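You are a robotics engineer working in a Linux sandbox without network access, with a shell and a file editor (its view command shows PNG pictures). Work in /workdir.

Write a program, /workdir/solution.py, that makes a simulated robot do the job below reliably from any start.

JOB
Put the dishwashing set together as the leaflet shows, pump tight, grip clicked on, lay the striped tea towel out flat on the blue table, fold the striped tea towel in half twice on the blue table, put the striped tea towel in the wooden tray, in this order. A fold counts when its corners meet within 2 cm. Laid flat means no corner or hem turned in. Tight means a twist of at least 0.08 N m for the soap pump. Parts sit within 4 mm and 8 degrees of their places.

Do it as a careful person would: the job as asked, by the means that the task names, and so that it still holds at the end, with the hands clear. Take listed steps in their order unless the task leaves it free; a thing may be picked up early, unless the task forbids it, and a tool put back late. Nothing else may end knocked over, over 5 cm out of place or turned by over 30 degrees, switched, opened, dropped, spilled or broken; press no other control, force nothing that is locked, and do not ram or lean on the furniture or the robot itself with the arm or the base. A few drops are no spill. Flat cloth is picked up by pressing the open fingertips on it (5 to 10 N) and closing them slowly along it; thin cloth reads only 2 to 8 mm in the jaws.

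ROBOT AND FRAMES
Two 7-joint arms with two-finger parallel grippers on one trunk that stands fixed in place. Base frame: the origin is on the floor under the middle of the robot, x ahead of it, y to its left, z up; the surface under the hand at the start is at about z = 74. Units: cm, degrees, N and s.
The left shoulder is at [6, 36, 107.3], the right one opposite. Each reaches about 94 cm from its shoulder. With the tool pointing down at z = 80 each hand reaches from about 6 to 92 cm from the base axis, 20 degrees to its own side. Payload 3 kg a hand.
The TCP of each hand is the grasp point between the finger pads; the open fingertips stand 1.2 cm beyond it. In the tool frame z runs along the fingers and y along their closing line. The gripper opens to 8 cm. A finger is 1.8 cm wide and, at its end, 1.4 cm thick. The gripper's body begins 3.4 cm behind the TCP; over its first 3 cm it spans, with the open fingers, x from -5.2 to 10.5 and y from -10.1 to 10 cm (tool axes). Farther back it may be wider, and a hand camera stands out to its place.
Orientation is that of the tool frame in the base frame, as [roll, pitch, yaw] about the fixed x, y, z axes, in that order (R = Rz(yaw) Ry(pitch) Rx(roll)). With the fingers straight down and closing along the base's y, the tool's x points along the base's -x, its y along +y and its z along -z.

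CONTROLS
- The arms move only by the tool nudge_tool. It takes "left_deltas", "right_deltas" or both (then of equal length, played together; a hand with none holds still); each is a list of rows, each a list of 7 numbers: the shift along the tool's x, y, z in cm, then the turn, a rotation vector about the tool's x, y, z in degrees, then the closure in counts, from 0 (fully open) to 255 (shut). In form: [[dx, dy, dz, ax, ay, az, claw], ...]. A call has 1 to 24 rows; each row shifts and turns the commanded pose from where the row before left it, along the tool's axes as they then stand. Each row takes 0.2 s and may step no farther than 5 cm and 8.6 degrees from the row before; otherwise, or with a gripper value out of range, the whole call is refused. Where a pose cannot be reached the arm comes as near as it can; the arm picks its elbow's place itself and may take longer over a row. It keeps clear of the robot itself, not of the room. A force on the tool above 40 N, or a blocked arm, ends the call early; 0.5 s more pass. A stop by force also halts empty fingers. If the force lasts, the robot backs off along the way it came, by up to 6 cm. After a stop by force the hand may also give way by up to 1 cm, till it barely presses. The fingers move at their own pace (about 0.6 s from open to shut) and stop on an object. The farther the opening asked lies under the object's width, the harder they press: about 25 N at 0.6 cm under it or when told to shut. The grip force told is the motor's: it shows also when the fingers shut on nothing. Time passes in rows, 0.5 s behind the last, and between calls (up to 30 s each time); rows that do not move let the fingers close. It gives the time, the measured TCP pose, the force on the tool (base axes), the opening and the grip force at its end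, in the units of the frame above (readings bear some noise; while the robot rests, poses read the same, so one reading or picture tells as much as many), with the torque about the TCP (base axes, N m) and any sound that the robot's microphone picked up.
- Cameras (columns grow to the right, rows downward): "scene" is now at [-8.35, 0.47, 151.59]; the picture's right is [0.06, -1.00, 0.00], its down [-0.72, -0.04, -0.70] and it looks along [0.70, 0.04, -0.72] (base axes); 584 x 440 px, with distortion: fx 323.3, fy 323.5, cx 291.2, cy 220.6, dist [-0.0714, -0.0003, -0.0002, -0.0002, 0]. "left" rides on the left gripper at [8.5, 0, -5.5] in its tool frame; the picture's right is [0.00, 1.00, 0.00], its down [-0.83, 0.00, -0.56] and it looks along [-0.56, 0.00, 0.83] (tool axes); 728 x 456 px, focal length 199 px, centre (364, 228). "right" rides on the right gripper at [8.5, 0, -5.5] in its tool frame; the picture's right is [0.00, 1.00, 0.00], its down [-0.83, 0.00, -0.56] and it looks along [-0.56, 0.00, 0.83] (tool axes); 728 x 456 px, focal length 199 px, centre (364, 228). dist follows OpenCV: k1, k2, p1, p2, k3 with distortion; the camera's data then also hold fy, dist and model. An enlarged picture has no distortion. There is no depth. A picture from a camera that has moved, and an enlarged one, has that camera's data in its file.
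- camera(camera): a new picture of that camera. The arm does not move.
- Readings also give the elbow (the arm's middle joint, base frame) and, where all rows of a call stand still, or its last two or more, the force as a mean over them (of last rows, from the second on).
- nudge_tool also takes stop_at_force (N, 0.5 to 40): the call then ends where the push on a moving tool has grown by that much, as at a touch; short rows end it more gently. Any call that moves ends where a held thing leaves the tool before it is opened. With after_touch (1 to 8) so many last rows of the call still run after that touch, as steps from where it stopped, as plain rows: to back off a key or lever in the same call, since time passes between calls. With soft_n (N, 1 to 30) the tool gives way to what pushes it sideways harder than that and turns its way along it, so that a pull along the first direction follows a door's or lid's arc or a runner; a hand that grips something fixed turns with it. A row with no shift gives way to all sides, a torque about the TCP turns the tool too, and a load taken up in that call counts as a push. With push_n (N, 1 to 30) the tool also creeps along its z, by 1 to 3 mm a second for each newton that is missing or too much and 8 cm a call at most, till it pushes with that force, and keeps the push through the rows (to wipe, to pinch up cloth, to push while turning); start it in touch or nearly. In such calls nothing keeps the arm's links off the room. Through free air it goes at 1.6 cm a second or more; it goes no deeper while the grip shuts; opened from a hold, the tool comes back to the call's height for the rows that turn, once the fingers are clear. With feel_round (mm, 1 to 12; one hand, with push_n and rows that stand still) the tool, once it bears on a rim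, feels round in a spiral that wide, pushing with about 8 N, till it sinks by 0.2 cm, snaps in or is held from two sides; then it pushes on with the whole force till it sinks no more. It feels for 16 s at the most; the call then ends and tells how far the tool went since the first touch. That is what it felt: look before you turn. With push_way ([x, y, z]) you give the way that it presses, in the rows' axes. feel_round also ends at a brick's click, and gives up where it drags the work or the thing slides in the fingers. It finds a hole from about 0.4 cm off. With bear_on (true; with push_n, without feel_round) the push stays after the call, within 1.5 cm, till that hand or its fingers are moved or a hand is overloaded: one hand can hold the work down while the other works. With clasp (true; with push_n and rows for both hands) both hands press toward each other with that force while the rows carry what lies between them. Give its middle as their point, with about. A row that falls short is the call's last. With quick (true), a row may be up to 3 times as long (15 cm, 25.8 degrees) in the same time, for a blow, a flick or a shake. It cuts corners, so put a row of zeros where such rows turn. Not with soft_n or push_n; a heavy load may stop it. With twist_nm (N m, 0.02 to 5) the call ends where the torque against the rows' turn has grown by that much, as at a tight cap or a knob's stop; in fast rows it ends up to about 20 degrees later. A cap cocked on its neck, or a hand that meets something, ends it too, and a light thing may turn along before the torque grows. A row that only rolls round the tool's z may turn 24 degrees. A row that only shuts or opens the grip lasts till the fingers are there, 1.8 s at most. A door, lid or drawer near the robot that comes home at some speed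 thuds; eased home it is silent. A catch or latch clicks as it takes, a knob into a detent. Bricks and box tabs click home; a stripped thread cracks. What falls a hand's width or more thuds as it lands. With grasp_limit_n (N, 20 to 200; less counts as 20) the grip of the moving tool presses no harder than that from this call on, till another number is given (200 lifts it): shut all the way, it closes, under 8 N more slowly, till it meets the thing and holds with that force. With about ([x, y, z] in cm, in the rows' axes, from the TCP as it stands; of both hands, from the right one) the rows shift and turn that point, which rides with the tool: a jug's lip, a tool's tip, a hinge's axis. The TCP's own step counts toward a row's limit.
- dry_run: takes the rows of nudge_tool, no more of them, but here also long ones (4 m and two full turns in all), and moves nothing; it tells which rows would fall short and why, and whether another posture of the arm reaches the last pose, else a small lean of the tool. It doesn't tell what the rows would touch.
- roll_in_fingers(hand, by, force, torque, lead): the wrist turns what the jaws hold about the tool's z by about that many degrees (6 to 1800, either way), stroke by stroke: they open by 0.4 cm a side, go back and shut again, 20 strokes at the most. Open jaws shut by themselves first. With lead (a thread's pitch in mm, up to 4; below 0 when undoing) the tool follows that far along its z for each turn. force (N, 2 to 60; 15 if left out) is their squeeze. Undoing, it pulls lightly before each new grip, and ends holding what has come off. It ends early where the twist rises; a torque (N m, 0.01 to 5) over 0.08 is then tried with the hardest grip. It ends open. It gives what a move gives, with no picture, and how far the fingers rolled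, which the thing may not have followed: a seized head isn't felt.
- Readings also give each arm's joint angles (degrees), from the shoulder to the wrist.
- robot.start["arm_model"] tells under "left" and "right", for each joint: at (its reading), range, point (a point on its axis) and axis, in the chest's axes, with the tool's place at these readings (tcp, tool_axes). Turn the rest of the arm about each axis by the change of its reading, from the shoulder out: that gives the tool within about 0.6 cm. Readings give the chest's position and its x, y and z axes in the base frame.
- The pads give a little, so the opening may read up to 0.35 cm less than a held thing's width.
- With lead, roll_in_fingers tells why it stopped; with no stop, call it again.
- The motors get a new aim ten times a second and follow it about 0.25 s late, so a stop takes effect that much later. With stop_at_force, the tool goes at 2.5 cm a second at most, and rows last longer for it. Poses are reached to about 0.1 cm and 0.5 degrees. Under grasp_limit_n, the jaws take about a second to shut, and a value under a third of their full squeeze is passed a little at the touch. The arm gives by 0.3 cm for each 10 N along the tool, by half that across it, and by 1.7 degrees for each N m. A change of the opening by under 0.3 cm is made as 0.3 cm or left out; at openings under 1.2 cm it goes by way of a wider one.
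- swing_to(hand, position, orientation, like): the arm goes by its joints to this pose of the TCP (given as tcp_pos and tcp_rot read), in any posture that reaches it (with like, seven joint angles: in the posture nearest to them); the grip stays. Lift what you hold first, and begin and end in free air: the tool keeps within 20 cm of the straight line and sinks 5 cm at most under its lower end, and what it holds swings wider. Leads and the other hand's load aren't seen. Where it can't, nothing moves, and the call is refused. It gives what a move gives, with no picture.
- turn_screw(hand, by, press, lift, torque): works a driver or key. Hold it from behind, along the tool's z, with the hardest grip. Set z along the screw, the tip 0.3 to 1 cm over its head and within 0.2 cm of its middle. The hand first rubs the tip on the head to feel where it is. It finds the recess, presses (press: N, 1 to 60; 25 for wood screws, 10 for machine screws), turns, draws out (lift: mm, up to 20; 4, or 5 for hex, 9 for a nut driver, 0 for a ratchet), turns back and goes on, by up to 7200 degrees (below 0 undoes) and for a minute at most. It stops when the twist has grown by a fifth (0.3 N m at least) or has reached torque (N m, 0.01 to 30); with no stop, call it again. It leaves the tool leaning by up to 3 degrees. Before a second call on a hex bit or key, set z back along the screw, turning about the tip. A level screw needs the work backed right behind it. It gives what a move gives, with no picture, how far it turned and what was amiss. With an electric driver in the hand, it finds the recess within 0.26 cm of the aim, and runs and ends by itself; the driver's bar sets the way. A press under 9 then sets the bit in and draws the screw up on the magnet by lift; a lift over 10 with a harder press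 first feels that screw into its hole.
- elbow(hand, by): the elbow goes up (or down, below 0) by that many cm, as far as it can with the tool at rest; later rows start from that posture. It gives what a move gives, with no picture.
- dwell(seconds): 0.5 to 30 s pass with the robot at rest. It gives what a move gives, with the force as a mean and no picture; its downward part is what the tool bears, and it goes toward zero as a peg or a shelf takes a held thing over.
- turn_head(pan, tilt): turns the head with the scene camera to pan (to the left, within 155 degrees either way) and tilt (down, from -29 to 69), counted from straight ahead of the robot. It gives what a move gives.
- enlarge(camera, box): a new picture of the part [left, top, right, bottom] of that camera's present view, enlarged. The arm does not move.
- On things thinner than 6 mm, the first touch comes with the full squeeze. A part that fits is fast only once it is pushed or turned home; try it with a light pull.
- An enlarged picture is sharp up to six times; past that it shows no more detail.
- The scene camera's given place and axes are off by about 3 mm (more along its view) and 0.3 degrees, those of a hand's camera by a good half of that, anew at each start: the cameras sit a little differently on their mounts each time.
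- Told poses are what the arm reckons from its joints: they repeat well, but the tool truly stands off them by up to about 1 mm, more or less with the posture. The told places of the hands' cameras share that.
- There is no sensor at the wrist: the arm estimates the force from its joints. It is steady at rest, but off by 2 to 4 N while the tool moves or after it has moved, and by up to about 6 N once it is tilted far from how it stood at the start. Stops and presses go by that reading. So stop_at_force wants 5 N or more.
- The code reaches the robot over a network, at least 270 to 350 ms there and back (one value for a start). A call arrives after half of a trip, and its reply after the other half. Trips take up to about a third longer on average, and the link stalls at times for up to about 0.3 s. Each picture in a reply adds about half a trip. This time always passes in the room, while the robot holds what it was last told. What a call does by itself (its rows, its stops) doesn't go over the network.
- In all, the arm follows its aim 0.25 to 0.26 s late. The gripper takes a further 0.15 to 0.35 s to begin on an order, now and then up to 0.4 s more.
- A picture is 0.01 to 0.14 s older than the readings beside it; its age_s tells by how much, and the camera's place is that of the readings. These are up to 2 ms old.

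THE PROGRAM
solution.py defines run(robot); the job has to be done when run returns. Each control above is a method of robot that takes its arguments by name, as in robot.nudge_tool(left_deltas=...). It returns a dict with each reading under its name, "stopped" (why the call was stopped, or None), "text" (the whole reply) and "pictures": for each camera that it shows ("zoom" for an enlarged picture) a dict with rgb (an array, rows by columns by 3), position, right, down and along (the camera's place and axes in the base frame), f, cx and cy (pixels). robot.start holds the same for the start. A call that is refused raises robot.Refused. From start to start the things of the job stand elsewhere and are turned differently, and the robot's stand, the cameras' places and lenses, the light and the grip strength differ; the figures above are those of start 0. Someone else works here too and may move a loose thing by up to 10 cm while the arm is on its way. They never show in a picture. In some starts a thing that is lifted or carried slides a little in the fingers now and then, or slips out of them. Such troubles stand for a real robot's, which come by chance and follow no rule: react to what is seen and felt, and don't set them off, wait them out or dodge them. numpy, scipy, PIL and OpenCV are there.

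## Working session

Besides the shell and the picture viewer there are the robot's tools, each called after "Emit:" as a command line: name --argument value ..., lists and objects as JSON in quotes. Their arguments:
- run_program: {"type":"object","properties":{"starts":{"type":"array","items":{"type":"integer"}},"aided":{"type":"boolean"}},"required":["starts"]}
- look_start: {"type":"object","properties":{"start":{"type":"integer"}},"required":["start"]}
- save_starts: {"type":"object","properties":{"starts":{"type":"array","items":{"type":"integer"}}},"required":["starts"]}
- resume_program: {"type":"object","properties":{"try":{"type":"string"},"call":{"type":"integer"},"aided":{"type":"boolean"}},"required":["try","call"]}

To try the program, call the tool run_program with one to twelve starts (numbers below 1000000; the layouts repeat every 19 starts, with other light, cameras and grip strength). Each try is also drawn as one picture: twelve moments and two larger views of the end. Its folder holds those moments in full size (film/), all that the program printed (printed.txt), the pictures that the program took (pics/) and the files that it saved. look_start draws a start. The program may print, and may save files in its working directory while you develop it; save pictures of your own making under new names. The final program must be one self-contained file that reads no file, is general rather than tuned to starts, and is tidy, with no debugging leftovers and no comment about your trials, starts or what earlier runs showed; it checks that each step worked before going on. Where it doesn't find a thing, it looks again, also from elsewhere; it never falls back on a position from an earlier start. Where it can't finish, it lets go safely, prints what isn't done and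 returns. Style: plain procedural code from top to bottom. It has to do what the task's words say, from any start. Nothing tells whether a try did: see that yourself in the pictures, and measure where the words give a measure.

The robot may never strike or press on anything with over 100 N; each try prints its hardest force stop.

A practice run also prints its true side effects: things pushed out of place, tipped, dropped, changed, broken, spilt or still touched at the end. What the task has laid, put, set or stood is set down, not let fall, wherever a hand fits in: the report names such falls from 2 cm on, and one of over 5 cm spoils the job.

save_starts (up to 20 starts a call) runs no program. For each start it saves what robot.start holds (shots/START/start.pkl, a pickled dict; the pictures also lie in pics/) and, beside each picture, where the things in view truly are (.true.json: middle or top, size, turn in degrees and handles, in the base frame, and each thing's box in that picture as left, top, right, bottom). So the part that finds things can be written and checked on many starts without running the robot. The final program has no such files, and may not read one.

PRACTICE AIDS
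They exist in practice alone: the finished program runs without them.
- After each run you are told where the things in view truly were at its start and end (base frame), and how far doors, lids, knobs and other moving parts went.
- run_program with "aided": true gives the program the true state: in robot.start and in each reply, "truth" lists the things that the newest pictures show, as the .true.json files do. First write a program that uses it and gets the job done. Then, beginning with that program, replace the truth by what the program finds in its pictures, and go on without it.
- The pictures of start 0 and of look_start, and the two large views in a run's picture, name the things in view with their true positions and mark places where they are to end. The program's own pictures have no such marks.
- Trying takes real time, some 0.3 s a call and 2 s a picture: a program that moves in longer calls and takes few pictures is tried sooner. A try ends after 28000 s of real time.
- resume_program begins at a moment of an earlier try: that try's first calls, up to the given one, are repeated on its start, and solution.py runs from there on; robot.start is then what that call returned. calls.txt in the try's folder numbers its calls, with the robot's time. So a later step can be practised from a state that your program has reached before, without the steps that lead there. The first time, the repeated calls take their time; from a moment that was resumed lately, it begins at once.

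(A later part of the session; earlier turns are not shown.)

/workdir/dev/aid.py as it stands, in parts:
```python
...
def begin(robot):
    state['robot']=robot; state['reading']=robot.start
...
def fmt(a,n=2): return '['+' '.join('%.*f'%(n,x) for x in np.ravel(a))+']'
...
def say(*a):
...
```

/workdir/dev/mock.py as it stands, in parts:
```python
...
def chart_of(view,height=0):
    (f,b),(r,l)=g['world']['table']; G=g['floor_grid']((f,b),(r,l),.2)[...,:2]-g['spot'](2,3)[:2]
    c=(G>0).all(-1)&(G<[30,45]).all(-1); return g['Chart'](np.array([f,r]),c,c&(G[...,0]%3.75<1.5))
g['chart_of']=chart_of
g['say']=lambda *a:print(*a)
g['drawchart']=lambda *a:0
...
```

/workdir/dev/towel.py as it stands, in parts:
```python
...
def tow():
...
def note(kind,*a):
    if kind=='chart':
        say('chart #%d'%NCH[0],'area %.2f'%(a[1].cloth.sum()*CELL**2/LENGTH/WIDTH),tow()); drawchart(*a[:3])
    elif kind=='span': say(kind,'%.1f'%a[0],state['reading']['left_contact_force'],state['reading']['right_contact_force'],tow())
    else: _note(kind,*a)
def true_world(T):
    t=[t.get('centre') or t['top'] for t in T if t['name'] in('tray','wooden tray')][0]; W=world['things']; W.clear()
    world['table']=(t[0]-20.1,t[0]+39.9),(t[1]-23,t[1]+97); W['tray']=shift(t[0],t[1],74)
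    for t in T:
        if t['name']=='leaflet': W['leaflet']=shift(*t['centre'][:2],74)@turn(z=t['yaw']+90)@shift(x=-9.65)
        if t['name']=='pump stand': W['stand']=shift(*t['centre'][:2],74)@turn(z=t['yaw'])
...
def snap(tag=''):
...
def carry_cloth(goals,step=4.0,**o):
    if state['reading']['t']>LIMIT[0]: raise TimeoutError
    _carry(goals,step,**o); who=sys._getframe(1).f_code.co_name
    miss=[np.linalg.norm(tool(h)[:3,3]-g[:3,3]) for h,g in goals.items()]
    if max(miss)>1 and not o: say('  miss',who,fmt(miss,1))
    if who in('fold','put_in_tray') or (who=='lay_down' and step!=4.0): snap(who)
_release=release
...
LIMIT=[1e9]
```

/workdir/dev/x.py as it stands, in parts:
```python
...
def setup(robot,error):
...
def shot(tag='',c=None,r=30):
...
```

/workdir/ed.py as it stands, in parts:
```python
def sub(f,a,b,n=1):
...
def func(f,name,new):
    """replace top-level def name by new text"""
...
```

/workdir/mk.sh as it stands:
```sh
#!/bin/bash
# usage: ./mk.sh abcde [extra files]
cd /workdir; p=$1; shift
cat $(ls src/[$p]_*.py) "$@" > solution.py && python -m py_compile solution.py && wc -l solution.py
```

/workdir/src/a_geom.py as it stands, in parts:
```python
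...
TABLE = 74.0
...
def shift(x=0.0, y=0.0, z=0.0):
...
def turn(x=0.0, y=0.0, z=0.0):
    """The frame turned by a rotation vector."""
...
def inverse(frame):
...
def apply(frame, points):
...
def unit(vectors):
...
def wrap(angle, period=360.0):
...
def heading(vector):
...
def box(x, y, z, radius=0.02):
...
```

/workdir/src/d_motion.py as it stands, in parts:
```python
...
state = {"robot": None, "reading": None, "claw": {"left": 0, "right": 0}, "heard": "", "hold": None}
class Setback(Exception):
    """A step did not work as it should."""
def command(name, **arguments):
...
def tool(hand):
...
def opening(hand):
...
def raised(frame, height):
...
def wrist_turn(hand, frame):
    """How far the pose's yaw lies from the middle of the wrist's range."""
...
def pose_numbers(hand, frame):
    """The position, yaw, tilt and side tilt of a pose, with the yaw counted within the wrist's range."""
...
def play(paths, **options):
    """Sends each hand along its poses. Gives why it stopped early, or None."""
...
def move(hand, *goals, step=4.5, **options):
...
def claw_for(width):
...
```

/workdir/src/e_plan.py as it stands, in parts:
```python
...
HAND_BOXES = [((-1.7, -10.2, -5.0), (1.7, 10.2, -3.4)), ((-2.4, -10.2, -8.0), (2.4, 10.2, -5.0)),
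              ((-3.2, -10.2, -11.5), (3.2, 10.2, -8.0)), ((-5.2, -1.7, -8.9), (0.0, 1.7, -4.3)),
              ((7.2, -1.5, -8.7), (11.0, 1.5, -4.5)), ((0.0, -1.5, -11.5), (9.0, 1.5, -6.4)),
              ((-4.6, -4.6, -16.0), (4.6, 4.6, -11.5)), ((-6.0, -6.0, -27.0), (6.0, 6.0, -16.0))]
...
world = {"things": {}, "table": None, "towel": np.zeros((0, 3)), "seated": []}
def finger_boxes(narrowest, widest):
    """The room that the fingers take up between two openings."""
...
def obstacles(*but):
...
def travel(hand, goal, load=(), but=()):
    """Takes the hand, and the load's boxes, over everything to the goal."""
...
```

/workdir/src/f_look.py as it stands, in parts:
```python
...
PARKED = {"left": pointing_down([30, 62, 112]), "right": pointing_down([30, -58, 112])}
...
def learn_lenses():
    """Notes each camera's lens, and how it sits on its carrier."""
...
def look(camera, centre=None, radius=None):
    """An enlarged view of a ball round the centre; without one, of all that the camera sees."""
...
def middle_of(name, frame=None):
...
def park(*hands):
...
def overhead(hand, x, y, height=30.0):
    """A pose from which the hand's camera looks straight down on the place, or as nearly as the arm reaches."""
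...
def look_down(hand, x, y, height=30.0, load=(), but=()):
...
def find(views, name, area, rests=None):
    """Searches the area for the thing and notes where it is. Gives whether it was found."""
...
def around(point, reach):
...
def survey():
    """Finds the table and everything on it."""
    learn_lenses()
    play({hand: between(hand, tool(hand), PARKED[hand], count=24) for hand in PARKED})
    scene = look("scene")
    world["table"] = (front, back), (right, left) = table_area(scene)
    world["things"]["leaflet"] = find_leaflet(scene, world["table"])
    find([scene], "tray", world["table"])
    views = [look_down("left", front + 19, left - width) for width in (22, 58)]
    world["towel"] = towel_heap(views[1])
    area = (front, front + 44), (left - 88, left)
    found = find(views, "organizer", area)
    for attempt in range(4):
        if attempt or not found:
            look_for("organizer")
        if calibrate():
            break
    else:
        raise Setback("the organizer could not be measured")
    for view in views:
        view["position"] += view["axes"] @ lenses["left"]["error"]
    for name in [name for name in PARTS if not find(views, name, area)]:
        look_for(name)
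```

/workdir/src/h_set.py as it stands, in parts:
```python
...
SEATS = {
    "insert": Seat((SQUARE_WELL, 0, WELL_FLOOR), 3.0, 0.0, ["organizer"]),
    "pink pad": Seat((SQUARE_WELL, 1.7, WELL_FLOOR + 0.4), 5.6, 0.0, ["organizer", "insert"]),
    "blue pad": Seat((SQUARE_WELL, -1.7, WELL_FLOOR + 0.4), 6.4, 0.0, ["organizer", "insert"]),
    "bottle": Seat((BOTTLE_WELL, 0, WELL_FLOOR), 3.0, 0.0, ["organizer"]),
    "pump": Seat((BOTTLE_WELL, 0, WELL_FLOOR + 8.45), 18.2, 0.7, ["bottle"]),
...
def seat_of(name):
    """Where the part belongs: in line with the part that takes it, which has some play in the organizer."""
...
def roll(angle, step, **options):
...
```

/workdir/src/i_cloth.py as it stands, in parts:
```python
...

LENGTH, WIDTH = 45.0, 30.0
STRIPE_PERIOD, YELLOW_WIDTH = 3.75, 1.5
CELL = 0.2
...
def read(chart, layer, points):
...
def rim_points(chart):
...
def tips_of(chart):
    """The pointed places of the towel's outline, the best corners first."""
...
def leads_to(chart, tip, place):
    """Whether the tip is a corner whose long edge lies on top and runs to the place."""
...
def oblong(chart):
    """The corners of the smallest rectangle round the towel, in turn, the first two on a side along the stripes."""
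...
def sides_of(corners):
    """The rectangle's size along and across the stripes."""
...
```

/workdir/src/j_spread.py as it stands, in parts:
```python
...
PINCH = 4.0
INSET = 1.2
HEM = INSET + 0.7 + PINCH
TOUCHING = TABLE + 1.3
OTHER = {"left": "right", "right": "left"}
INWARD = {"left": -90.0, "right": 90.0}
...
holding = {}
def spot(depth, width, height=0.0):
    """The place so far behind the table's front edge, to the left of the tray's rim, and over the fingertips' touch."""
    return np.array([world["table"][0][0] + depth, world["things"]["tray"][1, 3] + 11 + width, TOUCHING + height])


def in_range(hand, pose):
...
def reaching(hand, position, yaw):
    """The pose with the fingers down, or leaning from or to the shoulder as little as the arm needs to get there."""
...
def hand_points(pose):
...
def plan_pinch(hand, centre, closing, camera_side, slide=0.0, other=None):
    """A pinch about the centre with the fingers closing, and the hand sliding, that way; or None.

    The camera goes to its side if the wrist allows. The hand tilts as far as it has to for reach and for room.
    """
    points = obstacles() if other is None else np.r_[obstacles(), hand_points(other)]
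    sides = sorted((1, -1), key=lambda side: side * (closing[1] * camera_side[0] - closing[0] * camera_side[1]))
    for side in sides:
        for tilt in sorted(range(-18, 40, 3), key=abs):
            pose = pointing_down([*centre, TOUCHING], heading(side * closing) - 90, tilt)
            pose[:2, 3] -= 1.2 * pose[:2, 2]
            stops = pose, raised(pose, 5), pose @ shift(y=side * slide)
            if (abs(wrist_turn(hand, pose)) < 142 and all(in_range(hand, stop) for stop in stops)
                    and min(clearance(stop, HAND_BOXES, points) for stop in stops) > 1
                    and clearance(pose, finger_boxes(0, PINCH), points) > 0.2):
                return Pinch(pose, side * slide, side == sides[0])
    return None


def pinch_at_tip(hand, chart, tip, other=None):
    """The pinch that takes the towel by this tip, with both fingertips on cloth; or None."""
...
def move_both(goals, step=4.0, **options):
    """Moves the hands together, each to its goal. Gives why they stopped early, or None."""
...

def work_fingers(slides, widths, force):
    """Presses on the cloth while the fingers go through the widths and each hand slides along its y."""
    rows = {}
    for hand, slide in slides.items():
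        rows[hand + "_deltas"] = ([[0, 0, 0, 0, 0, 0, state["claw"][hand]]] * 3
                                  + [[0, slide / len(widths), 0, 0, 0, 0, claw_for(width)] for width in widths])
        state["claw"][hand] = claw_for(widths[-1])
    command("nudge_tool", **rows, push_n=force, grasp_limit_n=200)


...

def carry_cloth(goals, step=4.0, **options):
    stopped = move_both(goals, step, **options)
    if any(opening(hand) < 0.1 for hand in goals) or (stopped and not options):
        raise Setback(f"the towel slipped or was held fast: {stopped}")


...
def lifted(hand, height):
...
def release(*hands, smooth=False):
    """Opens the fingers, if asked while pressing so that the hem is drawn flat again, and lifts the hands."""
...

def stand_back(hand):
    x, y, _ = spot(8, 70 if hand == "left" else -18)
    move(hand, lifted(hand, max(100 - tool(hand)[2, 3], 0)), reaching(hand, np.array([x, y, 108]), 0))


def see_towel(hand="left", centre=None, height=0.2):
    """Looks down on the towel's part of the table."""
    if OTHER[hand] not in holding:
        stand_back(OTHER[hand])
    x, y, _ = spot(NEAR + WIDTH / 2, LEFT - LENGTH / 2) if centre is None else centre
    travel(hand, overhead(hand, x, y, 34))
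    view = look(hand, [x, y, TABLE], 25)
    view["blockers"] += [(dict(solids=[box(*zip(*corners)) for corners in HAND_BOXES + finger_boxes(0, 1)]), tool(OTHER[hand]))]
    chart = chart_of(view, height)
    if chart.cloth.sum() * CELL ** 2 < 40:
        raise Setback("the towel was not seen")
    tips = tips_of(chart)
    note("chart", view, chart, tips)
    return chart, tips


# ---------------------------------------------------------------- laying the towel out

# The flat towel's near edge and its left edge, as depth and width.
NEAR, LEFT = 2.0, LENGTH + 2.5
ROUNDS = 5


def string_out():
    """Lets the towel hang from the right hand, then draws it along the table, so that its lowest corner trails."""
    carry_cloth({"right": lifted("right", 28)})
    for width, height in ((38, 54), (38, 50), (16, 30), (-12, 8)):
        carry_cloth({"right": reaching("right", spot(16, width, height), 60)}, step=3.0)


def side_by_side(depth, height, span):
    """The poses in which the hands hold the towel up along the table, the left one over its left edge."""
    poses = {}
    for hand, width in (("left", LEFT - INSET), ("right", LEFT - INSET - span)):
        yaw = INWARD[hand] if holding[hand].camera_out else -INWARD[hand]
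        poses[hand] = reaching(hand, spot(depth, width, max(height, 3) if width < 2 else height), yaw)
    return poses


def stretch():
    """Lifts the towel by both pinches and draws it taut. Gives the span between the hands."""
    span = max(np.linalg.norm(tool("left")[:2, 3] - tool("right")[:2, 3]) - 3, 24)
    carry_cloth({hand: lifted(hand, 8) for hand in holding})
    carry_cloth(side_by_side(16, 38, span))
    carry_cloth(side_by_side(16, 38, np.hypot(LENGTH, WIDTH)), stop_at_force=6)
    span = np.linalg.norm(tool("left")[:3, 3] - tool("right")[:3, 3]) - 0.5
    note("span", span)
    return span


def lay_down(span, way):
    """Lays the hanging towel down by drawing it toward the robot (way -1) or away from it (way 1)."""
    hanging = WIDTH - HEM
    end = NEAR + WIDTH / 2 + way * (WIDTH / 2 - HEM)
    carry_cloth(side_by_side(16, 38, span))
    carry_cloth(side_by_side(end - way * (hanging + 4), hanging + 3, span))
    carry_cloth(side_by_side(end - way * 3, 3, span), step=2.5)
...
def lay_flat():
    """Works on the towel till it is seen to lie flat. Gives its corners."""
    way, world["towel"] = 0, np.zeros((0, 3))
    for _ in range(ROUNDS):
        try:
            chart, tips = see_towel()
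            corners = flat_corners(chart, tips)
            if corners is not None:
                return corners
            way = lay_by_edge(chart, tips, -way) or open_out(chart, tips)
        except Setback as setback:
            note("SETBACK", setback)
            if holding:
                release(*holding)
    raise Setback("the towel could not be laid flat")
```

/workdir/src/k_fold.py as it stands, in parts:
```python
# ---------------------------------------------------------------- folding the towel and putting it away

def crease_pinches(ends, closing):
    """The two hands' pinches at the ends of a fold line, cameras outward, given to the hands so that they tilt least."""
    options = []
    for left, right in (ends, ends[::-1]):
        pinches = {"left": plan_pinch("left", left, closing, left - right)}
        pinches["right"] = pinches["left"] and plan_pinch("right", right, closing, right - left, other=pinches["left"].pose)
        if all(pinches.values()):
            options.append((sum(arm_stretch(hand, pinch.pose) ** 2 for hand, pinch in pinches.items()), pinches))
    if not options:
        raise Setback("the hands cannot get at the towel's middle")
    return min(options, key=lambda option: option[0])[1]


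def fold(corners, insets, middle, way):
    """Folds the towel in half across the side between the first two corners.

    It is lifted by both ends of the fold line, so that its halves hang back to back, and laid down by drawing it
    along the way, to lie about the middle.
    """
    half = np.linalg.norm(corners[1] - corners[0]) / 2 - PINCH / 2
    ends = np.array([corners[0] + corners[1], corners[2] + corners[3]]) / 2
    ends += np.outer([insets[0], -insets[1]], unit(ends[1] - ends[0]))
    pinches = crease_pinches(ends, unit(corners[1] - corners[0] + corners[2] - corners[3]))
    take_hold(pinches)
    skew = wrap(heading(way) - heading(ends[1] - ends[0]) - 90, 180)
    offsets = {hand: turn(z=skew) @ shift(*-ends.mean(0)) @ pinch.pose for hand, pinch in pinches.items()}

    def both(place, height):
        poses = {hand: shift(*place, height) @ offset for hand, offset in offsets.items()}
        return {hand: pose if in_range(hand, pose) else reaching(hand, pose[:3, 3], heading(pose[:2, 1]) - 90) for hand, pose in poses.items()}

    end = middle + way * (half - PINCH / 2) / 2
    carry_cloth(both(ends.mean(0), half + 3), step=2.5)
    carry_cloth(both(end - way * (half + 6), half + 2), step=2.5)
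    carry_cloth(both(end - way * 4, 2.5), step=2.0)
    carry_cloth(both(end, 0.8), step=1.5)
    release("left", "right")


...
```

```bash
cd /workdir && cp -r src /tmp/src_ctx5 && python - <<'E'
from ed import *
sub('i','''LENGTH, WIDTH = 45.0, 30.0
STRIPE_PERIOD, YELLOW_WIDTH = 3.75, 1.5''','''LENGTH, WIDTH = 45.0, 31.0
STRIPE_PERIOD, YELLOW_WIDTH = WIDTH / 8, 1.55''')
func('i','flat_corners','''def spans(chart, corners):
    """The towel's size at many places between the corners: along the first side, and across it."""
    sizes = []
    for first, second, third, fourth in (corners, np.roll(corners, -1, 0)):
        margin = 2 / np.linalg.norm(fourth - first)
        shares = np.linspace(margin, 1 - margin, 12)[:, None]
        starts, ends = first + shares * (fourth - first), second + shares * (third - second)
        steps = np.arange(-4, np.linalg.norm(second - first) + 4, 0.1)[:, None, None]
        sizes.append(0.1 * read(chart, chart.cloth, starts + steps * unit(ends - starts)).sum(0))
    return sizes


def flat_corners(chart, tips):
    """The towel's own corners, in the order of oblong, if it lies flat with no corner or hem turned in; else None."""
    clear = [tip for tip in tips if tip.score > 0.75]
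    if len(clear) < 4:
        return None
    clear = [min(clear, key=lambda tip: np.linalg.norm(tip.place - corner)) for corner in oblong(chart)]
    corners = np.array([tip.place for tip in clear])
    if sides_of(corners).min() < WIDTH / 2 or not clear[0].yellow == clear[1].yellow != clear[2].yellow == clear[3].yellow:
        return None
    lengths, widths = spans(chart, corners)
    note("flat", fmt(lengths, 1), fmt(widths, 1))
    return corners if lengths.min() > LENGTH - 1.6 and widths.min() > WIDTH - 1.4 else None


def lies_folded(chart, length):
    """Whether the towel is half as wide as when flat and that long, with its layers even."""
    corners = oblong(chart)
    lengths, widths = spans(chart, corners)
    note("folded", fmt(sides_of(corners), 1), fmt(lengths, 1), fmt(widths, 1))
    excess = sides_of(corners) - [length, WIDTH / 2]
    return excess.max() < 2.5 and np.median(lengths) > length - 2.5 and np.median(widths) > WIDTH / 2 - 2
''')
s=open('src/j_spread.py').read()
a=s.index('def work_fingers'); b=s.index('def carry_cloth')
s=s[:a]+'''def press_along(shifts, widths, force):
    """Presses on the cloth while each hand moves by its shift, in the tool's axes, and the fingers go through the widths."""
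    rows = {hand + "_deltas": [[*map(float, np.divide(offset, len(widths))), 0, 0, 0, claw_for(width)] for width in widths]
            for hand, offset in shifts.items()}
    state["claw"].update(dict.fromkeys(shifts, claw_for(widths[-1])))
    command("nudge_tool", **rows, push_n=force, grasp_limit_n=200)


def press_on(poses, width, force):
    """Brings the fingertips, that far apart, down on the cloth till they press with the force."""
    for hand, pose in poses.items():
        state["claw"][hand] = claw_for(width)
        travel(hand, raised(pose, 7))
    move_both({hand: raised(pose, 2) for hand, pose in poses.items()}, step=2.0)
    move_both({hand: raised(pose, 0.2) for hand, pose in poses.items()}, step=0.6, stop_at_force=6)
    for _ in range(3):
        press_along(dict.fromkeys(poses, (0, 0, 0)), [width] * 4, force)
        if min(state["reading"][hand + "_contact_force"][2] for hand in poses) > force - 2.5:
            break
    note("pressed", *poses)


def take_hold(pinches):
    """Presses the open fingertips on the cloth and closes them along it; wider and harder, if they come up empty."""
    if not all(pinches.values()):
        raise Setback("the hands cannot get at the towel")
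    holding.update(pinches)
    empty = pinches
    for width, force in ((PINCH, 7), (1.5 * PINCH, 10)):
        for hand, pinch in empty.items():
            note("take", hand, fmt(pose_numbers(hand, pinch.pose), 1), pinch.slide, width)
        slides = {hand: pinch.slide * width / PINCH for hand, pinch in empty.items()}
        press_on({hand: pinch.pose @ shift(y=slides[hand] - pinch.slide) for hand, pinch in empty.items()}, width, force)
        press_along({hand: (0, slide, 0) for hand, slide in slides.items()}, np.linspace(width, 0, 8)[1:], force)
        note("pinch", *[opening(hand) for hand in empty])
        empty = {hand: pinch for hand, pinch in empty.items() if opening(hand) < 0.1}
        if not empty:
            break
        move_both({hand: raised(tool(hand), 3) for hand in empty})
    carry_cloth({hand: raised(tool(hand), 3) for hand in pinches}, step=1.5)


'''+s[b:]
open('src/j_spread.py','w').write(s)
sub('j','''    points = obstacles() if other is None else np.r_[obstacles(), hand_points(other)]
''','''    points = obstacles() if other is None else np.r_[obstacles(), hand_points(other)]
    points = points[points[:, 2] > TABLE + 0.8]
''')
func('j','release','''def release(*hands, wipe=(0, 0)):
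    """Opens the fingers, moves them on by the wipe so that what they held falls that way, and lifts the hands."""
    for hand in hands:
        del holding[hand]
        state["claw"][hand] = claw_for(PINCH)
    play({hand: [tool(hand)] * 3 for hand in hands})
    if np.any(wipe):
        move_both({hand: shift(*wipe) @ tool(hand) for hand in hands}, step=1.0)
    move_both({hand: raised(tool(hand), 4) for hand in hands}, step=2.0)
    move_both({hand: lifted(hand, 8) for hand in hands})
''')
func('j','stand_back','''def stand_back(hand):
    if np.linalg.norm(tool(hand)[:3, 3] - PARKED[hand][:3, 3]) > 2:
        move(hand, lifted(hand, max(100 - tool(hand)[2, 3], 0)), PARKED[hand])
''')
func('j','see_towel','''def see_towel(hand="left", height=0.2):
    """Looks down on the towel with that hand: the left over the towel's place, the right over the tray; then elsewhere."""
    places = [("left", spot(17, 24)), ("right", spot(20, -11)), ("left", spot(17, 55)), ("right", spot(38, 10))]
    for hand, (x, y, _) in sorted(places, key=lambda place: place is not places[hand == "right"]):
        if hand in holding:
            continue
        if OTHER[hand] not in holding:
            stand_back(OTHER[hand])
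        travel(hand, overhead(hand, x, y, 34))
        view = look(hand, [x, y, TABLE], 25)
        view["blockers"] += [(dict(solids=[box(*zip(*corners)) for corners in HAND_BOXES + finger_boxes(0, 1)]), tool(OTHER[hand]))]
        chart = chart_of(view, height)
        if chart.cloth.sum() * CELL ** 2 > 80:
            tips = tips_of(chart)
            note("chart", view, chart, tips)
            return chart, tips
    raise Setback("the towel was not seen")
''')
s=open('src/j_spread.py').read()
s=s[:s.index('# ---------------------------------------------------------------- laying the towel out')]+'''# ---------------------------------------------------------------- laying the towel out

LEFT = LENGTH + 2.5
HANGING = WIDTH - HEM


def string_out():
    """Lets the towel hang from the right hand, then draws it along the table, so that its lowest corner trails."""
    carry_cloth({"right": lifted("right", 28)})
    for width, height in ((38, 54), (38, 50), (16, 30), (-12, 8)):
        carry_cloth({"right": reaching("right", spot(16, width, height), 60)}, step=3.0)


def side_by_side(depth, height, span):
    """The poses in which the hands hold the towel up along the table, the left one over its left edge."""
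    poses = {}
    for hand, width in (("left", LEFT - INSET), ("right", LEFT - INSET - span)):
        yaw = INWARD[hand] if holding[hand].camera_out else -INWARD[hand]
        poses[hand] = reaching(hand, spot(depth, width, height), yaw)
    return poses


def stretch():
    """Lifts the towel by both pinches and draws it taut. Gives the span between the hands."""
    span = max(np.linalg.norm(tool("left")[:2, 3] - tool("right")[:2, 3]) - 4, 24)
    carry_cloth({hand: lifted(hand, 8) for hand in holding})
    carry_cloth(side_by_side(16, 38, span))
    carry_cloth(side_by_side(16, 38, np.hypot(LENGTH, WIDTH)), stop_at_force=6)
    span = np.linalg.norm(tool("left")[:3, 3] - tool("right")[:3, 3]) - 0.7
    note("span", span)
    carry_cloth(side_by_side(16, 38, span))
    return span


def lay_down(span, end):
    """Lays the hanging towel down by drawing it across the table, till the hands are at that depth."""
    way = np.sign(end - 16)
    carry_cloth(side_by_side(16 - 14 * way, HANGING + 2, span))
    carry_cloth(side_by_side(16 + 11 * way, 4.5, span), step=2.5)
    carry_cloth(side_by_side(end, 4 + 0.7 * way, span), step=1.5)


def spread(span):
    """Lays the towel, held by a long edge, out flat.

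    The held hem would end up tucked under. So it is let go past the table's front edge, where it falls open,
    and the towel is then drawn back under the fingertips.
    """
    lay_down(span, -2.5)
    release("left", "right")
    ends = {hand: plan_pinch(hand, spot(30, LEFT - width)[:2], np.array([0, 1]), np.array([-1, 0]))
            for hand, width in (("left", 7), ("right", LENGTH - 7))}
    if not all(ends.values()):
        raise Setback("the hands have no room to draw the towel back")
    press_on({hand: shift(x=-12) @ end.pose for hand, end in ends.items()}, 6, 6)
    press_along({hand: 12 * end.pose[0, :3] for hand, end in ends.items()}, [6] * 15, 6)
    move_both({hand: raised(tool(hand), 8) for hand in ends}, step=2.0)


def take_first(hand, chart, tips):
    """Pinches the first of the tips that the hand can get at. Gives that tip."""
    other = tool(OTHER[hand]) if OTHER[hand] in holding else None
    for tip in tips:
        pinch = pinch_at_tip(hand, chart, tip, other)
        if pinch:
            note("tip", fmt(tip.place, 1), "%.2f" % tip.score)
            if other is None:
                stand_back(OTHER[hand])
            take_hold({hand: pinch})
            return tip
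    raise Setback(f"the {hand} hand cannot get at the towel")


def lay_by_edge(chart, tips):
    """If a long edge lies open from corner to corner, lays the towel anew by it. Gives whether one did."""
    edges = [(left, right) for left in tips for right in tips if left.place[1] > right.place[1] + 20 and left.yellow == right.yellow
             and leads_to(chart, left, right.place) and leads_to(chart, right, left.place)]
    for left, right in sorted(edges, key=lambda edge: -edge[0].score - edge[1].score):
        pinches = {"left": pinch_at_tip("left", chart, left), "right": pinch_at_tip("right", chart, right)}
        if all(pinches.values()):
            take_hold(pinches)
            spread(stretch())
            return True
    return False


def open_out(chart, tips):
    """Takes a corner, finds the other end of its long edge, and lays the towel out by both."""
    first = take_first("right", chart, sorted(tips, key=lambda tip: -tip.score - 0.004 * tip.place[1]))
    single = first.score > 0.7 and opening("right") < 0.36
    string_out()
    way = -np.sign(np.linalg.det([first.long, first.short]))
    for attempt in range(3 if single else 0):
        chart, tips = see_towel()
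        held = tool("right")[:2, 3]
        ends = sorted((tip for tip in tips if np.linalg.norm(tip.place - held) > 24),
                      key=lambda tip: -np.linalg.norm(tip.place - held) - 8 * tip.score - 50 * leads_to(chart, tip, held))
        take_first("left", chart, ends)
        span = stretch()
        if LENGTH - 6 < span < LENGTH - 0.5:
            return spread(span)
        lay_down(span, 16 + 12 * way * (-1) ** attempt)
        release("left")
    release("right")
'''
open('src/j_spread.py','w').write(s)
open('src/k_fold.py','w').write('''# ---------------------------------------------------------------- folding the towel and putting it away

ROUNDS = 24


def short_ends(corners, way):
    """The middles of the towel's two ends, first the one that lies farther along the way."""
    return sorted([(corners[1] + corners[2]) / 2, (corners[3] + corners[0]) / 2], key=lambda end: -end @ way)


def drape(hanging, end, way, turned, stops):
    """Lifts the towel till it hangs free, turns it, and lays it down by drawing it along the way.

    The pinches' middle goes through the stops, each so far short of the end and so high.
    """
    middle = np.mean([tool(hand)[:2, 3] for hand in holding], axis=0)
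    offsets = {hand: shift(*tool(hand)[:2, 3] - middle) @ shift(*-pinch.pose[:2, 3]) @ pinch.pose for hand, pinch in holding.items()}

    def poses_at(place, height, angle):
        poses = {hand: shift(*place, height) @ turn(z=angle) @ offset for hand, offset in offsets.items()}
        return {hand: pose if in_range(hand, pose) else reaching(hand, pose[:3, 3], heading(pose[:2, 1]) - 90)
                for hand, pose in poses.items()}

    carry_cloth(poses_at(middle, hanging + 5, 0), step=2.5)
    carry_cloth(poses_at(end - stops[0][0] * way, hanging + 5, turned), step=2.5)
    for short, height in stops:
        carry_cloth(poses_at(end - short * way, height, turned), step=2.0)


def fold(pinches, size, end, way):
    """Folds the towel at the pinches: its halves hang back to back, and are laid down with the crease at the end."""
    take_hold(pinches)
    hanging = (size - PINCH) / 2
    turned = wrap(heading(way) - heading(pinches["right"].pose[:2, 1]), 180)
    drape(hanging, end, way, turned, [(hanging + 6, hanging + 1.5), (4, 2.5), (0, 1.0)])
    release(*pinches, wipe=3.5 * way)


def fold_along(corners):
    """Lays the flat towel's long edges on each other."""
    left, right = short_ends(corners, [0, 1])
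    inward = unit(right - left)
    across = np.array([-inward[1], inward[0]])
    pinches = {"left": plan_pinch("left", left + 1.4 * inward, across, -inward),
               "right": plan_pinch("right", right - 1.4 * inward, across, inward)}
    fold(pinches, WIDTH, spot(23, LEFT - LENGTH / 2)[:2], np.array([1, 0]))


def fold_across(corners):
    """Lays the once folded towel's ends on each other, with the crease to the right."""
    left, right = short_ends(corners, [0, 1])
    stand_back("left")
    fold({"right": plan_pinch("right", (left + right) / 2, unit(right - left), np.array([-1, 0]))},
         LENGTH, spot(17, 11)[:2], np.array([0, -1]))


def see_tray():
    """Notes where the tray is now."""
    stand_back("left")
    for offset in ((0, 0), (-6, 8), (6, -8)):
        x, y = middle_of("tray")[:2] + offset
        if find([look_down("right", x, y, 34)], "tray", around((x, y), 14)):
            return
    raise Setback("the tray was not found")


def put_in_tray(corners, closed):
    """Takes the folded towel by its closed end, which lies that way, and lays it in the tray. Gives that way then."""
    see_tray()
    end, other = short_ends(corners, closed)
    inward = unit(other - end)
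    pinch = plan_pinch("right", end + (HEM + 0.5 - PINCH / 2) * inward, inward, np.array([-1, 0]), PINCH / 2)
    take_hold({"right": pinch})
    tray, hanging = world["things"]["tray"], LENGTH / 2 - HEM - 1
    turned = min((wrap(heading(side * tray[:2, 0]) - heading(-inward)) for side in (1, -1)),
                 key=lambda angle: abs(wrist_turn("right", shift(*tray[:2, 3]) @ turn(z=angle) @ shift(*-end) @ pinch.pose)))
    way = -turn(z=turned)[:2, :2] @ inward
    end = tray[:2, 3] + way * (hanging - LENGTH / 4)
    drape(hanging, end, way, turned, [(hanging + 1.5, hanging + 2), (1, 3.5), (2.5, 1.0)])
    press_along({"right": (0, 0, 0)}, [0] * 3, 5)
    press_along({"right": (0, -2.25 * pinch.slide, 0)}, np.linspace(0, PINCH, 8)[1:], 5)
    release("right")
    return way


def lies_in_tray(chart):
    return (np.abs(apply(inverse(world["things"]["tray"]), np.c_[rim_points(chart), 0 * rim_points(chart)[:, 0]])[:, :2])
            < [14.3, 10.8]).all()


def do_towel(done):
    """Looks at the towel again and again, and each time takes the next step from how it lies. Notes the steps done."""
    world["towel"] = np.zeros((0, 3))
    see_tray()
    tried, closed = 0, None
    for _ in range(ROUNDS):
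        try:
            if tried == 3:
                see_tray()
            chart, tips = see_towel("right" if tried == 3 else "left", 0.2 + 0.4 * tried)
            corners = flat_corners(chart, tips)
            if tried >= 2 and lies_folded(chart, LENGTH / 2):
                done.add("fold")
                if lies_in_tray(chart):
                    done.add("tray")
                    return
                tried = 3
                closed = put_in_tray(oblong(chart), closed)
            elif tried >= 1 and lies_folded(chart, LENGTH):
                tried, closed = 2, np.array([0, -1])
                fold_across(oblong(chart))
            elif corners is not None:
                done.add("flat")
                tried = 1
                fold_along(corners)
            else:
                done -= {"flat", "fold"}
                tried = 0
                if not lay_by_edge(chart, tips):
                    open_out(chart, tips)
        except Setback as setback:
            note("SETBACK", setback)
            if holding:
                release(*holding)
''')
s=open('dev/towel.py').read()
s=s.replace("    elif kind=='span':","    elif kind=='pressed': say(kind,*['%s z%.2f F%.1f'%(h[0],tool(h)[2,3],state['reading'][h+'_contact_force'][2]) for h in a])\n    elif kind=='span':")
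s=s.replace("if who in('fold','put_in_tray') or (who=='lay_down' and step!=4.0): snap(who)","if who in SNAP and step<=2.0 or (who=='lay_down' and 'lay_down' in SNAP and step==2.5): snap(who)")
s+="SNAP=['drape','lay_down']\n"
open('dev/towel.py','w').write(s)
E
grep -n "NEAR" src/*.py; cat dev/e12m.py; cat /tmp/lay.py | head -40; git diff --stat 2>/dev/null | tail -1; grep -n "laying_way" /tmp/src_ctx5/j_spread.py
```

```text
src/c_fit.py:17:    return cv2.remap(image, (pixels - 0.5).astype(np.float32), None, cv2.INTER_LINEAR, borderMode=border)
def run(robot):
    begin(robot)
    try:
        learn_lenses(); true_world(state["reading"]["truth"]); world["things"]["organizer"]=shift(*spot(33,70)[:2],74)@turn(z=-90); world["things"].setdefault("leaflet",shift(*spot(39,55)[:2],74))
    except Setback as e: say('GAVE UP',e)
    say('organizer',err('organizer',world['things']['organizer']),fmt(world['things']['organizer'][:2,3]-spot(0,-11)[:2],1))
    [world["things"].update({n:seat_of(n)}) for n in SEATS]; say('cleared'); t0=state['reading']['t']; LIMIT[0]=t0+650
    try:
        try: corners=lay_flat()
        except Setback as e:
            say('NOT FLAT',e); corners=oblong(see_towel()[0])
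        say('FLAT',tr('striped tea towel'))
        corners=fold_twice(corners); say('FOLDED',tr('striped tea towel'))
        put_in_tray(corners); say('IN TRAY',tr('striped tea towel'))
    except (Setback,TimeoutError) as e:
        say('GAVE UP',repr(e))
        if holding: release(*holding)
    park('left','right')
def snap(t): pass
def folded_to(l,w,hand='left',centre=None,height=0):
    see_towel(hand,centre,height)
    m=spot(NEAR+WIDTH/2,0)[:2]; m[1]=np.clip(0,m[1]+22,m[1]+28); m[0]-=3*(w<20)
    return m+np.array([[-w,-l],[-w,l],[w,l],[w,-l]])/2
import sys; sys.path.insert(0,'/workdir')
from vt import *
g=lib(*'abcdefghijkl')
exec(open('/workdir/dev/aid.py').read().replace("open('log.txt','w')","open('/tmp/log.txt','w')"),g); globals().update(g)
g['within_reach']=lambda h,goals: np.linalg.norm(apply(goals[-1],[0,0,-20])-[6,36,107.3])<79
g['tool']=lambda h: pointing_down([40,40,100])
out=[]
g['note']=lambda k,*a: out.append((k,a))
def setup(s):
    tt=tools.truth(s); W=world['things']; W.clear(); pads=[]; world['seated'].clear()
    for t in tt:
        if t['name'] in NAMES and 'pump' != NAMES[t['name']]: W[NAMES[t['name']]]=shift(*t['centre'][:2],74)@turn(z=t['yaw'])
        if t['name']=='scouring pad': pads.append(shift(*t['centre'][:2],74)@turn(z=t['yaw']))
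        if t['name']=='leaflet': W['leaflet']=shift(*t['centre'][:2],74)@turn(z=t['yaw']+90)@shift(x=-9.65)
        if t['name']=='blue table': x,y=t['top'][:2]; world['table']=(x-30,x+30),(y-60,y+60)
        if 'tray' in t['name']: W['tray']=shift(*(t.get('centre') or t['top'])[:2],74)
        if t['name']=='striped tea towel':
            c=np.array(t['corners'])[:,:2]; m=c.mean(0)
            world['towel']=np.array([[*(m+(a+(b-a)*s-m)*k),74+h] for a,b in zip(c,np.roll(c,1,0)) for s in np.linspace(0,1,12) for k,h in ((1,1),(1,3),(.7,5),(.3,7))])
        if t['name']=='soap pump':
            F=turn(z=t['yaw']+{14:29,15:-38,17:-14}.get(s,-44))@RESTS['pump'][s==14][0] if t['tilt'] else turn(z=t['yaw']+180)
            W['pump']=shift(*(np.array(t['centre'])+([-.4,1.78,-.27] if s==14 else [0,0,.08])-F[:3,:3]@[0,.9,-1]))@F
    W['pink pad'],W['blue pad']=pads
    return W
def diagram(s,extra=None,k=3):
    (f,b),(r,l)=world['table']; im=np.full((62*k+14,122*k,3),255,np.uint8)
    px=lambda p:(int((l+1-p[1])*k),int((b+1-p[0])*k))
    cv2.rectangle(im,px((f,r)),px((b,l)),(255,200,150),-1)
    cv2.rectangle(im,px(spot(NEAR,LEFT)),px(spot(NEAR+WIDTH,LEFT-LENGTH)),(0,200,255),1)
    for p in world['towel']: cv2.circle(im,px(p),1,(0,200,255),-1)
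    for n,F in world['things'].items():
        col={'organizer':(0,0,255),'stand':(0,90,140),'leaflet':(255,255,255),'tray':(0,90,140)}.get(n,(60,60,60))
        cv2.fillConvexPoly(im,cv2.convexHull(np.array([px(p) for p in apply(F,MODELS[n]['points'])])),col)
    if extra is not None: cv2.polylines(im,[cv2.convexHull(np.array([px(p) for p in apply(extra,MODELS['organizer']['points'])]))],True,(0,140,0),2); cv2.circle(im,px(apply(extra,[6.4,0,0])),4,(0,140,0),-1)
    cv2.putText(im,'%d f%d sh'%(s,f),(2,62*k+11),0,.4,(0,0,0)); cv2.circle(im,(px((0,36))[0],62*k+6),4,(255,0,0),-1)
    return im
193:def laying_way(tip, hand):
216:    for left, right in sorted(edges, key=lambda edge: -edge[0].score - edge[1].score - 0.5 * way * laying_way(edge[0], "left")):
220:            lay_down(stretch(), laying_way(left, "left"))
222:            return laying_way(left, "left")
231:    way = laying_way(first, "right")
```

```bash
cd /workdir && grep -H "SETBACK" runs/01[4-9]_start*/log.txt | sed 's/runs\///; s/\/log.txt//' | grep -i "not where" | cut -c1-120; ls runs/019_start12 | head -30 | tr '\n' ' '; head -c 1500 runs/019_start12/log.txt
```

```text
014_start14: 148.3 SETBACK the pink pad is not where it was
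015_start12:  70.0 SETBACK the insert is not where it was
015_start14: 229.7 SETBACK the bottle is not where it was
015_start14: 267.6 SETBACK the pump is not where it was
015_start14: 314.1 SETBACK the pump is not where it was
015_start14: 335.9 SETBACK the pump is not where it was
015_start14: 349.0 SETBACK the pump is not where it was
015_start2: 241.9 SETBACK the pump is not where it was
017_start12: 213.7 SETBACK the bottle is not where it was
017_start12: 229.0 SETBACK the bottle is not where it was
017_start12: 240.9 SETBACK the bottle is not where it was
019_start14: 219.7 SETBACK the organizer is not where it was
calls.txt chart00.jpg chart01.jpg chart02.jpg chart03.jpg chart04.jpg chart05.jpg chart06.jpg chart07.jpg film film.png log.txt pics printed.txt snap000.jpg snap001.jpg snap002.jpg snap003.jpg solution.py    5.6 find tray 0.66 e[0.38 -0.39 0.00]
  15.1 find organizer 0.63 e[0.22 -0.36 0.07] y-0.3
  34.0 calibrate [-0.04 0.29 -0.30] [0.003]
  34.0 find stand 0.75 e[-0.13 0.00 -0.05]
  34.0 find pink pad 0.88 e[-0.01 0.02 0.00] y-0.5
  34.0 find blue pad 0.80 e[-0.04 0.08 0.00] y-1.5
  34.0 find bottle 0.49 e[-0.04 0.09 0.00]
  34.0 find cake 0.86 e[0.02 0.05 0.00]
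  34.0 find brush head 0.73 e[0.08 -0.06 -0.00]
  34.0 find brush grip 0.63 e[0.09 -0.04 -0.05]
  34.0 find insert 0.57 e[-0.04 0.00 -0.00] y-0.1
  34.0 find cup 0.60 e[0.08 0.10 -0.05]
  34.0 find pump 0.58 e[0.05 0.08 -0.01] tilt102/102
  34.0 aside organizer 1.4 [62 14 77 4 -0 -0] [63 27 77 -36 -0 0]
  68.9 recheck organizer 0.66 e[-0.01 0.02 0.00] y-0.2
  75.3 grip organizer 1.36 20.3 q [19 38 2 114 -2 28 26]
  87.8 find organizer 0.63 e[-0.05 -0.01 -0.02] y0.4
  87.8 organizer e[-0.05 -0.01 -0.02] y0.4 [34.1 80.6]
 110.5    ! nudge_tool  ['heard: thud']
 128.2    ! nudge_tool  ['heard: thud, thud, thud']
 142.3    ! nudge_tool  ['heard: thud, thud, thud']
 169.3    ! nudge_tool  ['heard: thud']
 169.3 cleared
 176.1 chart #0 area 0.21 [53.2 -21.4 75.0] [64.2 -19.7 76.9] [46.2 -19.4 77.3] [41.8 -35.2 74.5] open 0.19 top 81.9
 176.1 tip [38.9 -27.9] 0.78
 180.6 take right [42.9 -27.0 75.3 -60.0 0.0 -0.0] 2.0
 190.8 pinch 0.38
 210.6 released ('right',) {} [45.0 -14.9 74.1] [52.0 -15.3 77.1] [38.4 -53.1 74.6] [47.0 -41.9 74.6] open 0.41 top 78.2
 216.6 chart #1 area 0.46 [45.0 -14.9 74.1] [52.0 -15.3 77.1] [38.4 -53
```

```bash
cd /workdir && python - <<'E'
from ed import *
sub('k','''    see_tray()
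    end, other''','''    stand_back("left")
    end, other''')
sub('k','''[(hanging + 1.5, hanging + 2), (1, 3.5), (2.5, 1.0)])''','''[(hanging + 1.5, hanging + 2), (2, 3.5), (3.5, 1.0)])''')
sub('k','-2.25 * pinch.slide','-2.75 * pinch.slide')
sub('k','''    see_tray()
    tried, closed = 0, None
    for _ in range(ROUNDS):
        try:
            if tried == 3:
                see_tray()
''','''    tried, closed, unsure = 0, None, True
    for _ in range(ROUNDS):
        try:
            if unsure or tried >= 2:
                unsure = False
                see_tray()
''')
sub('k','''            note("SETBACK", setback)
''','''            note("SETBACK", setback)
            unsure = True
''')
func('k','lies_in_tray','''def lies_in_tray(chart):
    tray = world["things"]["tray"]
    return (np.abs((rim_points(chart) - tray[:2, 3]) @ tray[:2, :2]) < [14.3, 10.8]).all()
''')
sub('j','''    return np.array([world["table"][0][0] + depth, world["things"]["tray"][1, 3] + 11 + width, TOUCHING + height])''',
'''    return np.array([world["table"][0][0] + depth, world["tray rim"] + width, TOUCHING + height])''')
sub('f_look','''    find([scene], "tray", world["table"])
''','''    find([scene], "tray", world["table"])
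    world["tray rim"] = world["things"]["tray"][1, 3] + 11
''')
s=open('dev/towel.py').read()
s=s.replace("W['tray']=shift(t[0],t[1],74)","W['tray']=shift(t[0],t[1],74); world['tray rim']=t[1]+11")
open('dev/towel.py','w').write(s)
s=open('/tmp/lay.py').read()
s=s.replace("W['tray']=shift(*(t.get('centre') or t['top'])[:2],74)","W['tray']=shift(*(t.get('centre') or t['top'])[:2],74); world['tray rim']=W['tray'][1,3]+11").replace('spot(NEAR,','spot(2,').replace('NEAR+','2+')
open('/tmp/lay.py','w').write(s); open('dev/lay.py','w').write(s)
E
cat > dev/e12m.py <<'E'
def snap(t): pass
def note(*a): pass
def run(robot):
    begin(robot)
    learn_lenses(); true_world(state["reading"]["truth"]); world["things"]["organizer"]=shift(*spot(33,70)[:2],74)@turn(z=-90); world["things"].setdefault("leaflet",shift(*spot(37,55)[:2],74))
    print('front %.0f tray %.0f'%(world['table'][0][0],world['tray rim']-11))
    [world["things"].update({n:seat_of(n)}) for n in SEATS]; park('left','right')
    R=lambda u,v,l,w: spot(u,v)[:2]+np.array([[-w,-l],[-w,l],[w,l],[w,-l]])/2
    for name,f in dict(edge=lambda:lay_by_edge(*see_towel()) or print('no edge'),open=lambda:open_out(*see_towel()),f1=lambda:fold_along(R(18,25,45,31)),f2=lambda:fold_across(R(17,25,45,15.5)),tray=lambda:put_in_tray(R(17,20,22.5,15.5),np.array([0,-1]))).items():
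        print(name)
        try: f()
        except Setback as e: print('  SETBACK',e); holding.clear()
E
sed -i "s/g\['spot'\](2,3)/g['spot'](2.5,2.5)/; s/G<\[30,45\]/G<[31,45]/; s/%3.75<1.5/%3.875<1.55/; s/g\['say'\]=lambda \*a:print(\*a)/g['say']=lambda *a:0/" dev/mock.py
./mk.sh a-k dev/aid.py dev/towel.py dev/e12m.py; for s in 0 1 3 4 5 6 7 8 9 10 11 12 13 14 15 16 17; do timeout 100 python dev/mock.py $s 2>&1 | tr '\n' ' ' | cut -c1-420; echo; done
```

```text
2104 solution.py
front 40 tray -32 edge open f1 f2 tray 

front 35 tray -42 edge open f1 f2 tray 

front 45 tray -42 edge open f1 f2 tray 

front 40 tray -27 edge open f1 f2 tray 

front 30 tray -37 edge open f1 f2 tray 

front 35 tray -42 edge open f1 f2 tray 

front 30 tray -32 edge open f1 f2 tray 

front 25 tray -37 edge open f1 f2 tray 

front 40 tray -62 edge open f1 f2 tray 

front 35 tray -37 edge open f1 f2 tray 

front 35 tray -37 edge open f1 f2 tray 

front 30 tray -52 edge open f1 f2 tray 

front 45 tray -32 edge open f1 f2 tray 

front 25 tray -32 edge open f1 f2 tray 

front 35 tray -37 edge open f1 f2 tray 

front 35 tray -47 edge open f1 f2 tray 

front 25 tray -37 edge open f1 f2 tray 
```

```bash
cd /workdir && cat > dev/e15.py <<'E'
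def run(robot):
    setup(robot,[0.06,-0.03,-0.42]); LIMIT[0]=state['reading']['t']+330
    world['things']['leaflet']=shift(80,23,74); done=set()
    try: do_towel(done)
    except TimeoutError: pass
    say('DONE',done,tow()); shot('end')
E
./mk.sh a-k dev/aid.py dev/towel.py dev/x.py dev/e15.py
```

```text
2152 solution.py
```

Emit:
resume_program --try "019_start18" --call 192 --aided true

```text
start 18: the program ran to its end; ended at 879 s after 142 calls; force stops 0; side effects: st grid on the floor; st pad1 on the floor; st pad2 on the floor; st bottle on the floor; st pump on the floor; st soap on the floor; picture: runs/022_start18/film.png
truly, at the start (base frame, cm): stoneware organizer middle [71.6, 26.5, 75.5], turned -102.0 degrees; drain insert middle [58.0, 20.5, 76.3], turned -15.0 degrees; scouring pad middle [64.9, 45.8, 76.5], turned -130.0 degrees; scouring pad middle [47.2, 13.4, 76.5], turned -122.0 degrees; amber soap bottle middle [70.8, -2.8, 79.1], turned 87.0 degrees; brush cup middle [47.3, -3.6, 75.4], turned 3.0 degrees; dish soap cake middle [54.3, 8.9, 74.6], turned -20.0 degrees; pot brush head middle [47.1, 21.9, 76.3], turned -96.0 degrees; soap pump middle [51.2, 6.6, 76.2], turned 33.0 degrees; pot brush grip middle [61.5, -1.3, 75.8], turned 40.0 degrees; striped tea towel middle [68.0, -15.7, 76.7], its own corners [[69.4, -14.0, 74.3], [78.9, -8.5, 76.7], [66.7, -10.9, 79.8], [62.1, -27.8, 74.1]], 16% lying open; blue table top [69.9, -5.0, 74.0], turned -90.0 degrees; tray top [60.0, -42.0, 74.5], turned -90.0 degrees; pump stand middle [57.5, 34.0, 78.2], turned -90.0 degrees; wooden tray middle [60.0, -42.0, 75.1], turned -90.0 degrees
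truly, at the end (base frame, cm): stoneware organizer middle [68.9, 40.0, 75.5], turned -82.0 degrees; drain insert middle [37.2, 67.5, 2.8], turned 31.0 degrees; scouring pad middle [41.8, 75.5, 2.9], turned 154.0 degrees; amber soap bottle middle [55.7, 70.5, 2.9], turned 90.0 degrees; pot brush head middle [38.6, 71.0, 2.8], turned 133.0 degrees; striped tea towel middle [53.9, -26.2, 76.2], its own corners [[54.4, -41.4, 81.2], [55.4, -22.4, 74.8], [51.7, -4.1, 74.1], [59.0, -17.5, 74.1]], 33% lying open; blue table top [69.9, -5.0, 74.0], turned -90.0 degrees; tray top [60.0, -42.0, 74.5], turned -90.0 degrees; wooden tray middle [60.0, -42.0, 75.1], turned -90.0 degrees; pump stand middle [57.5, 34.0, 78.2], turned -90.0 degrees
```

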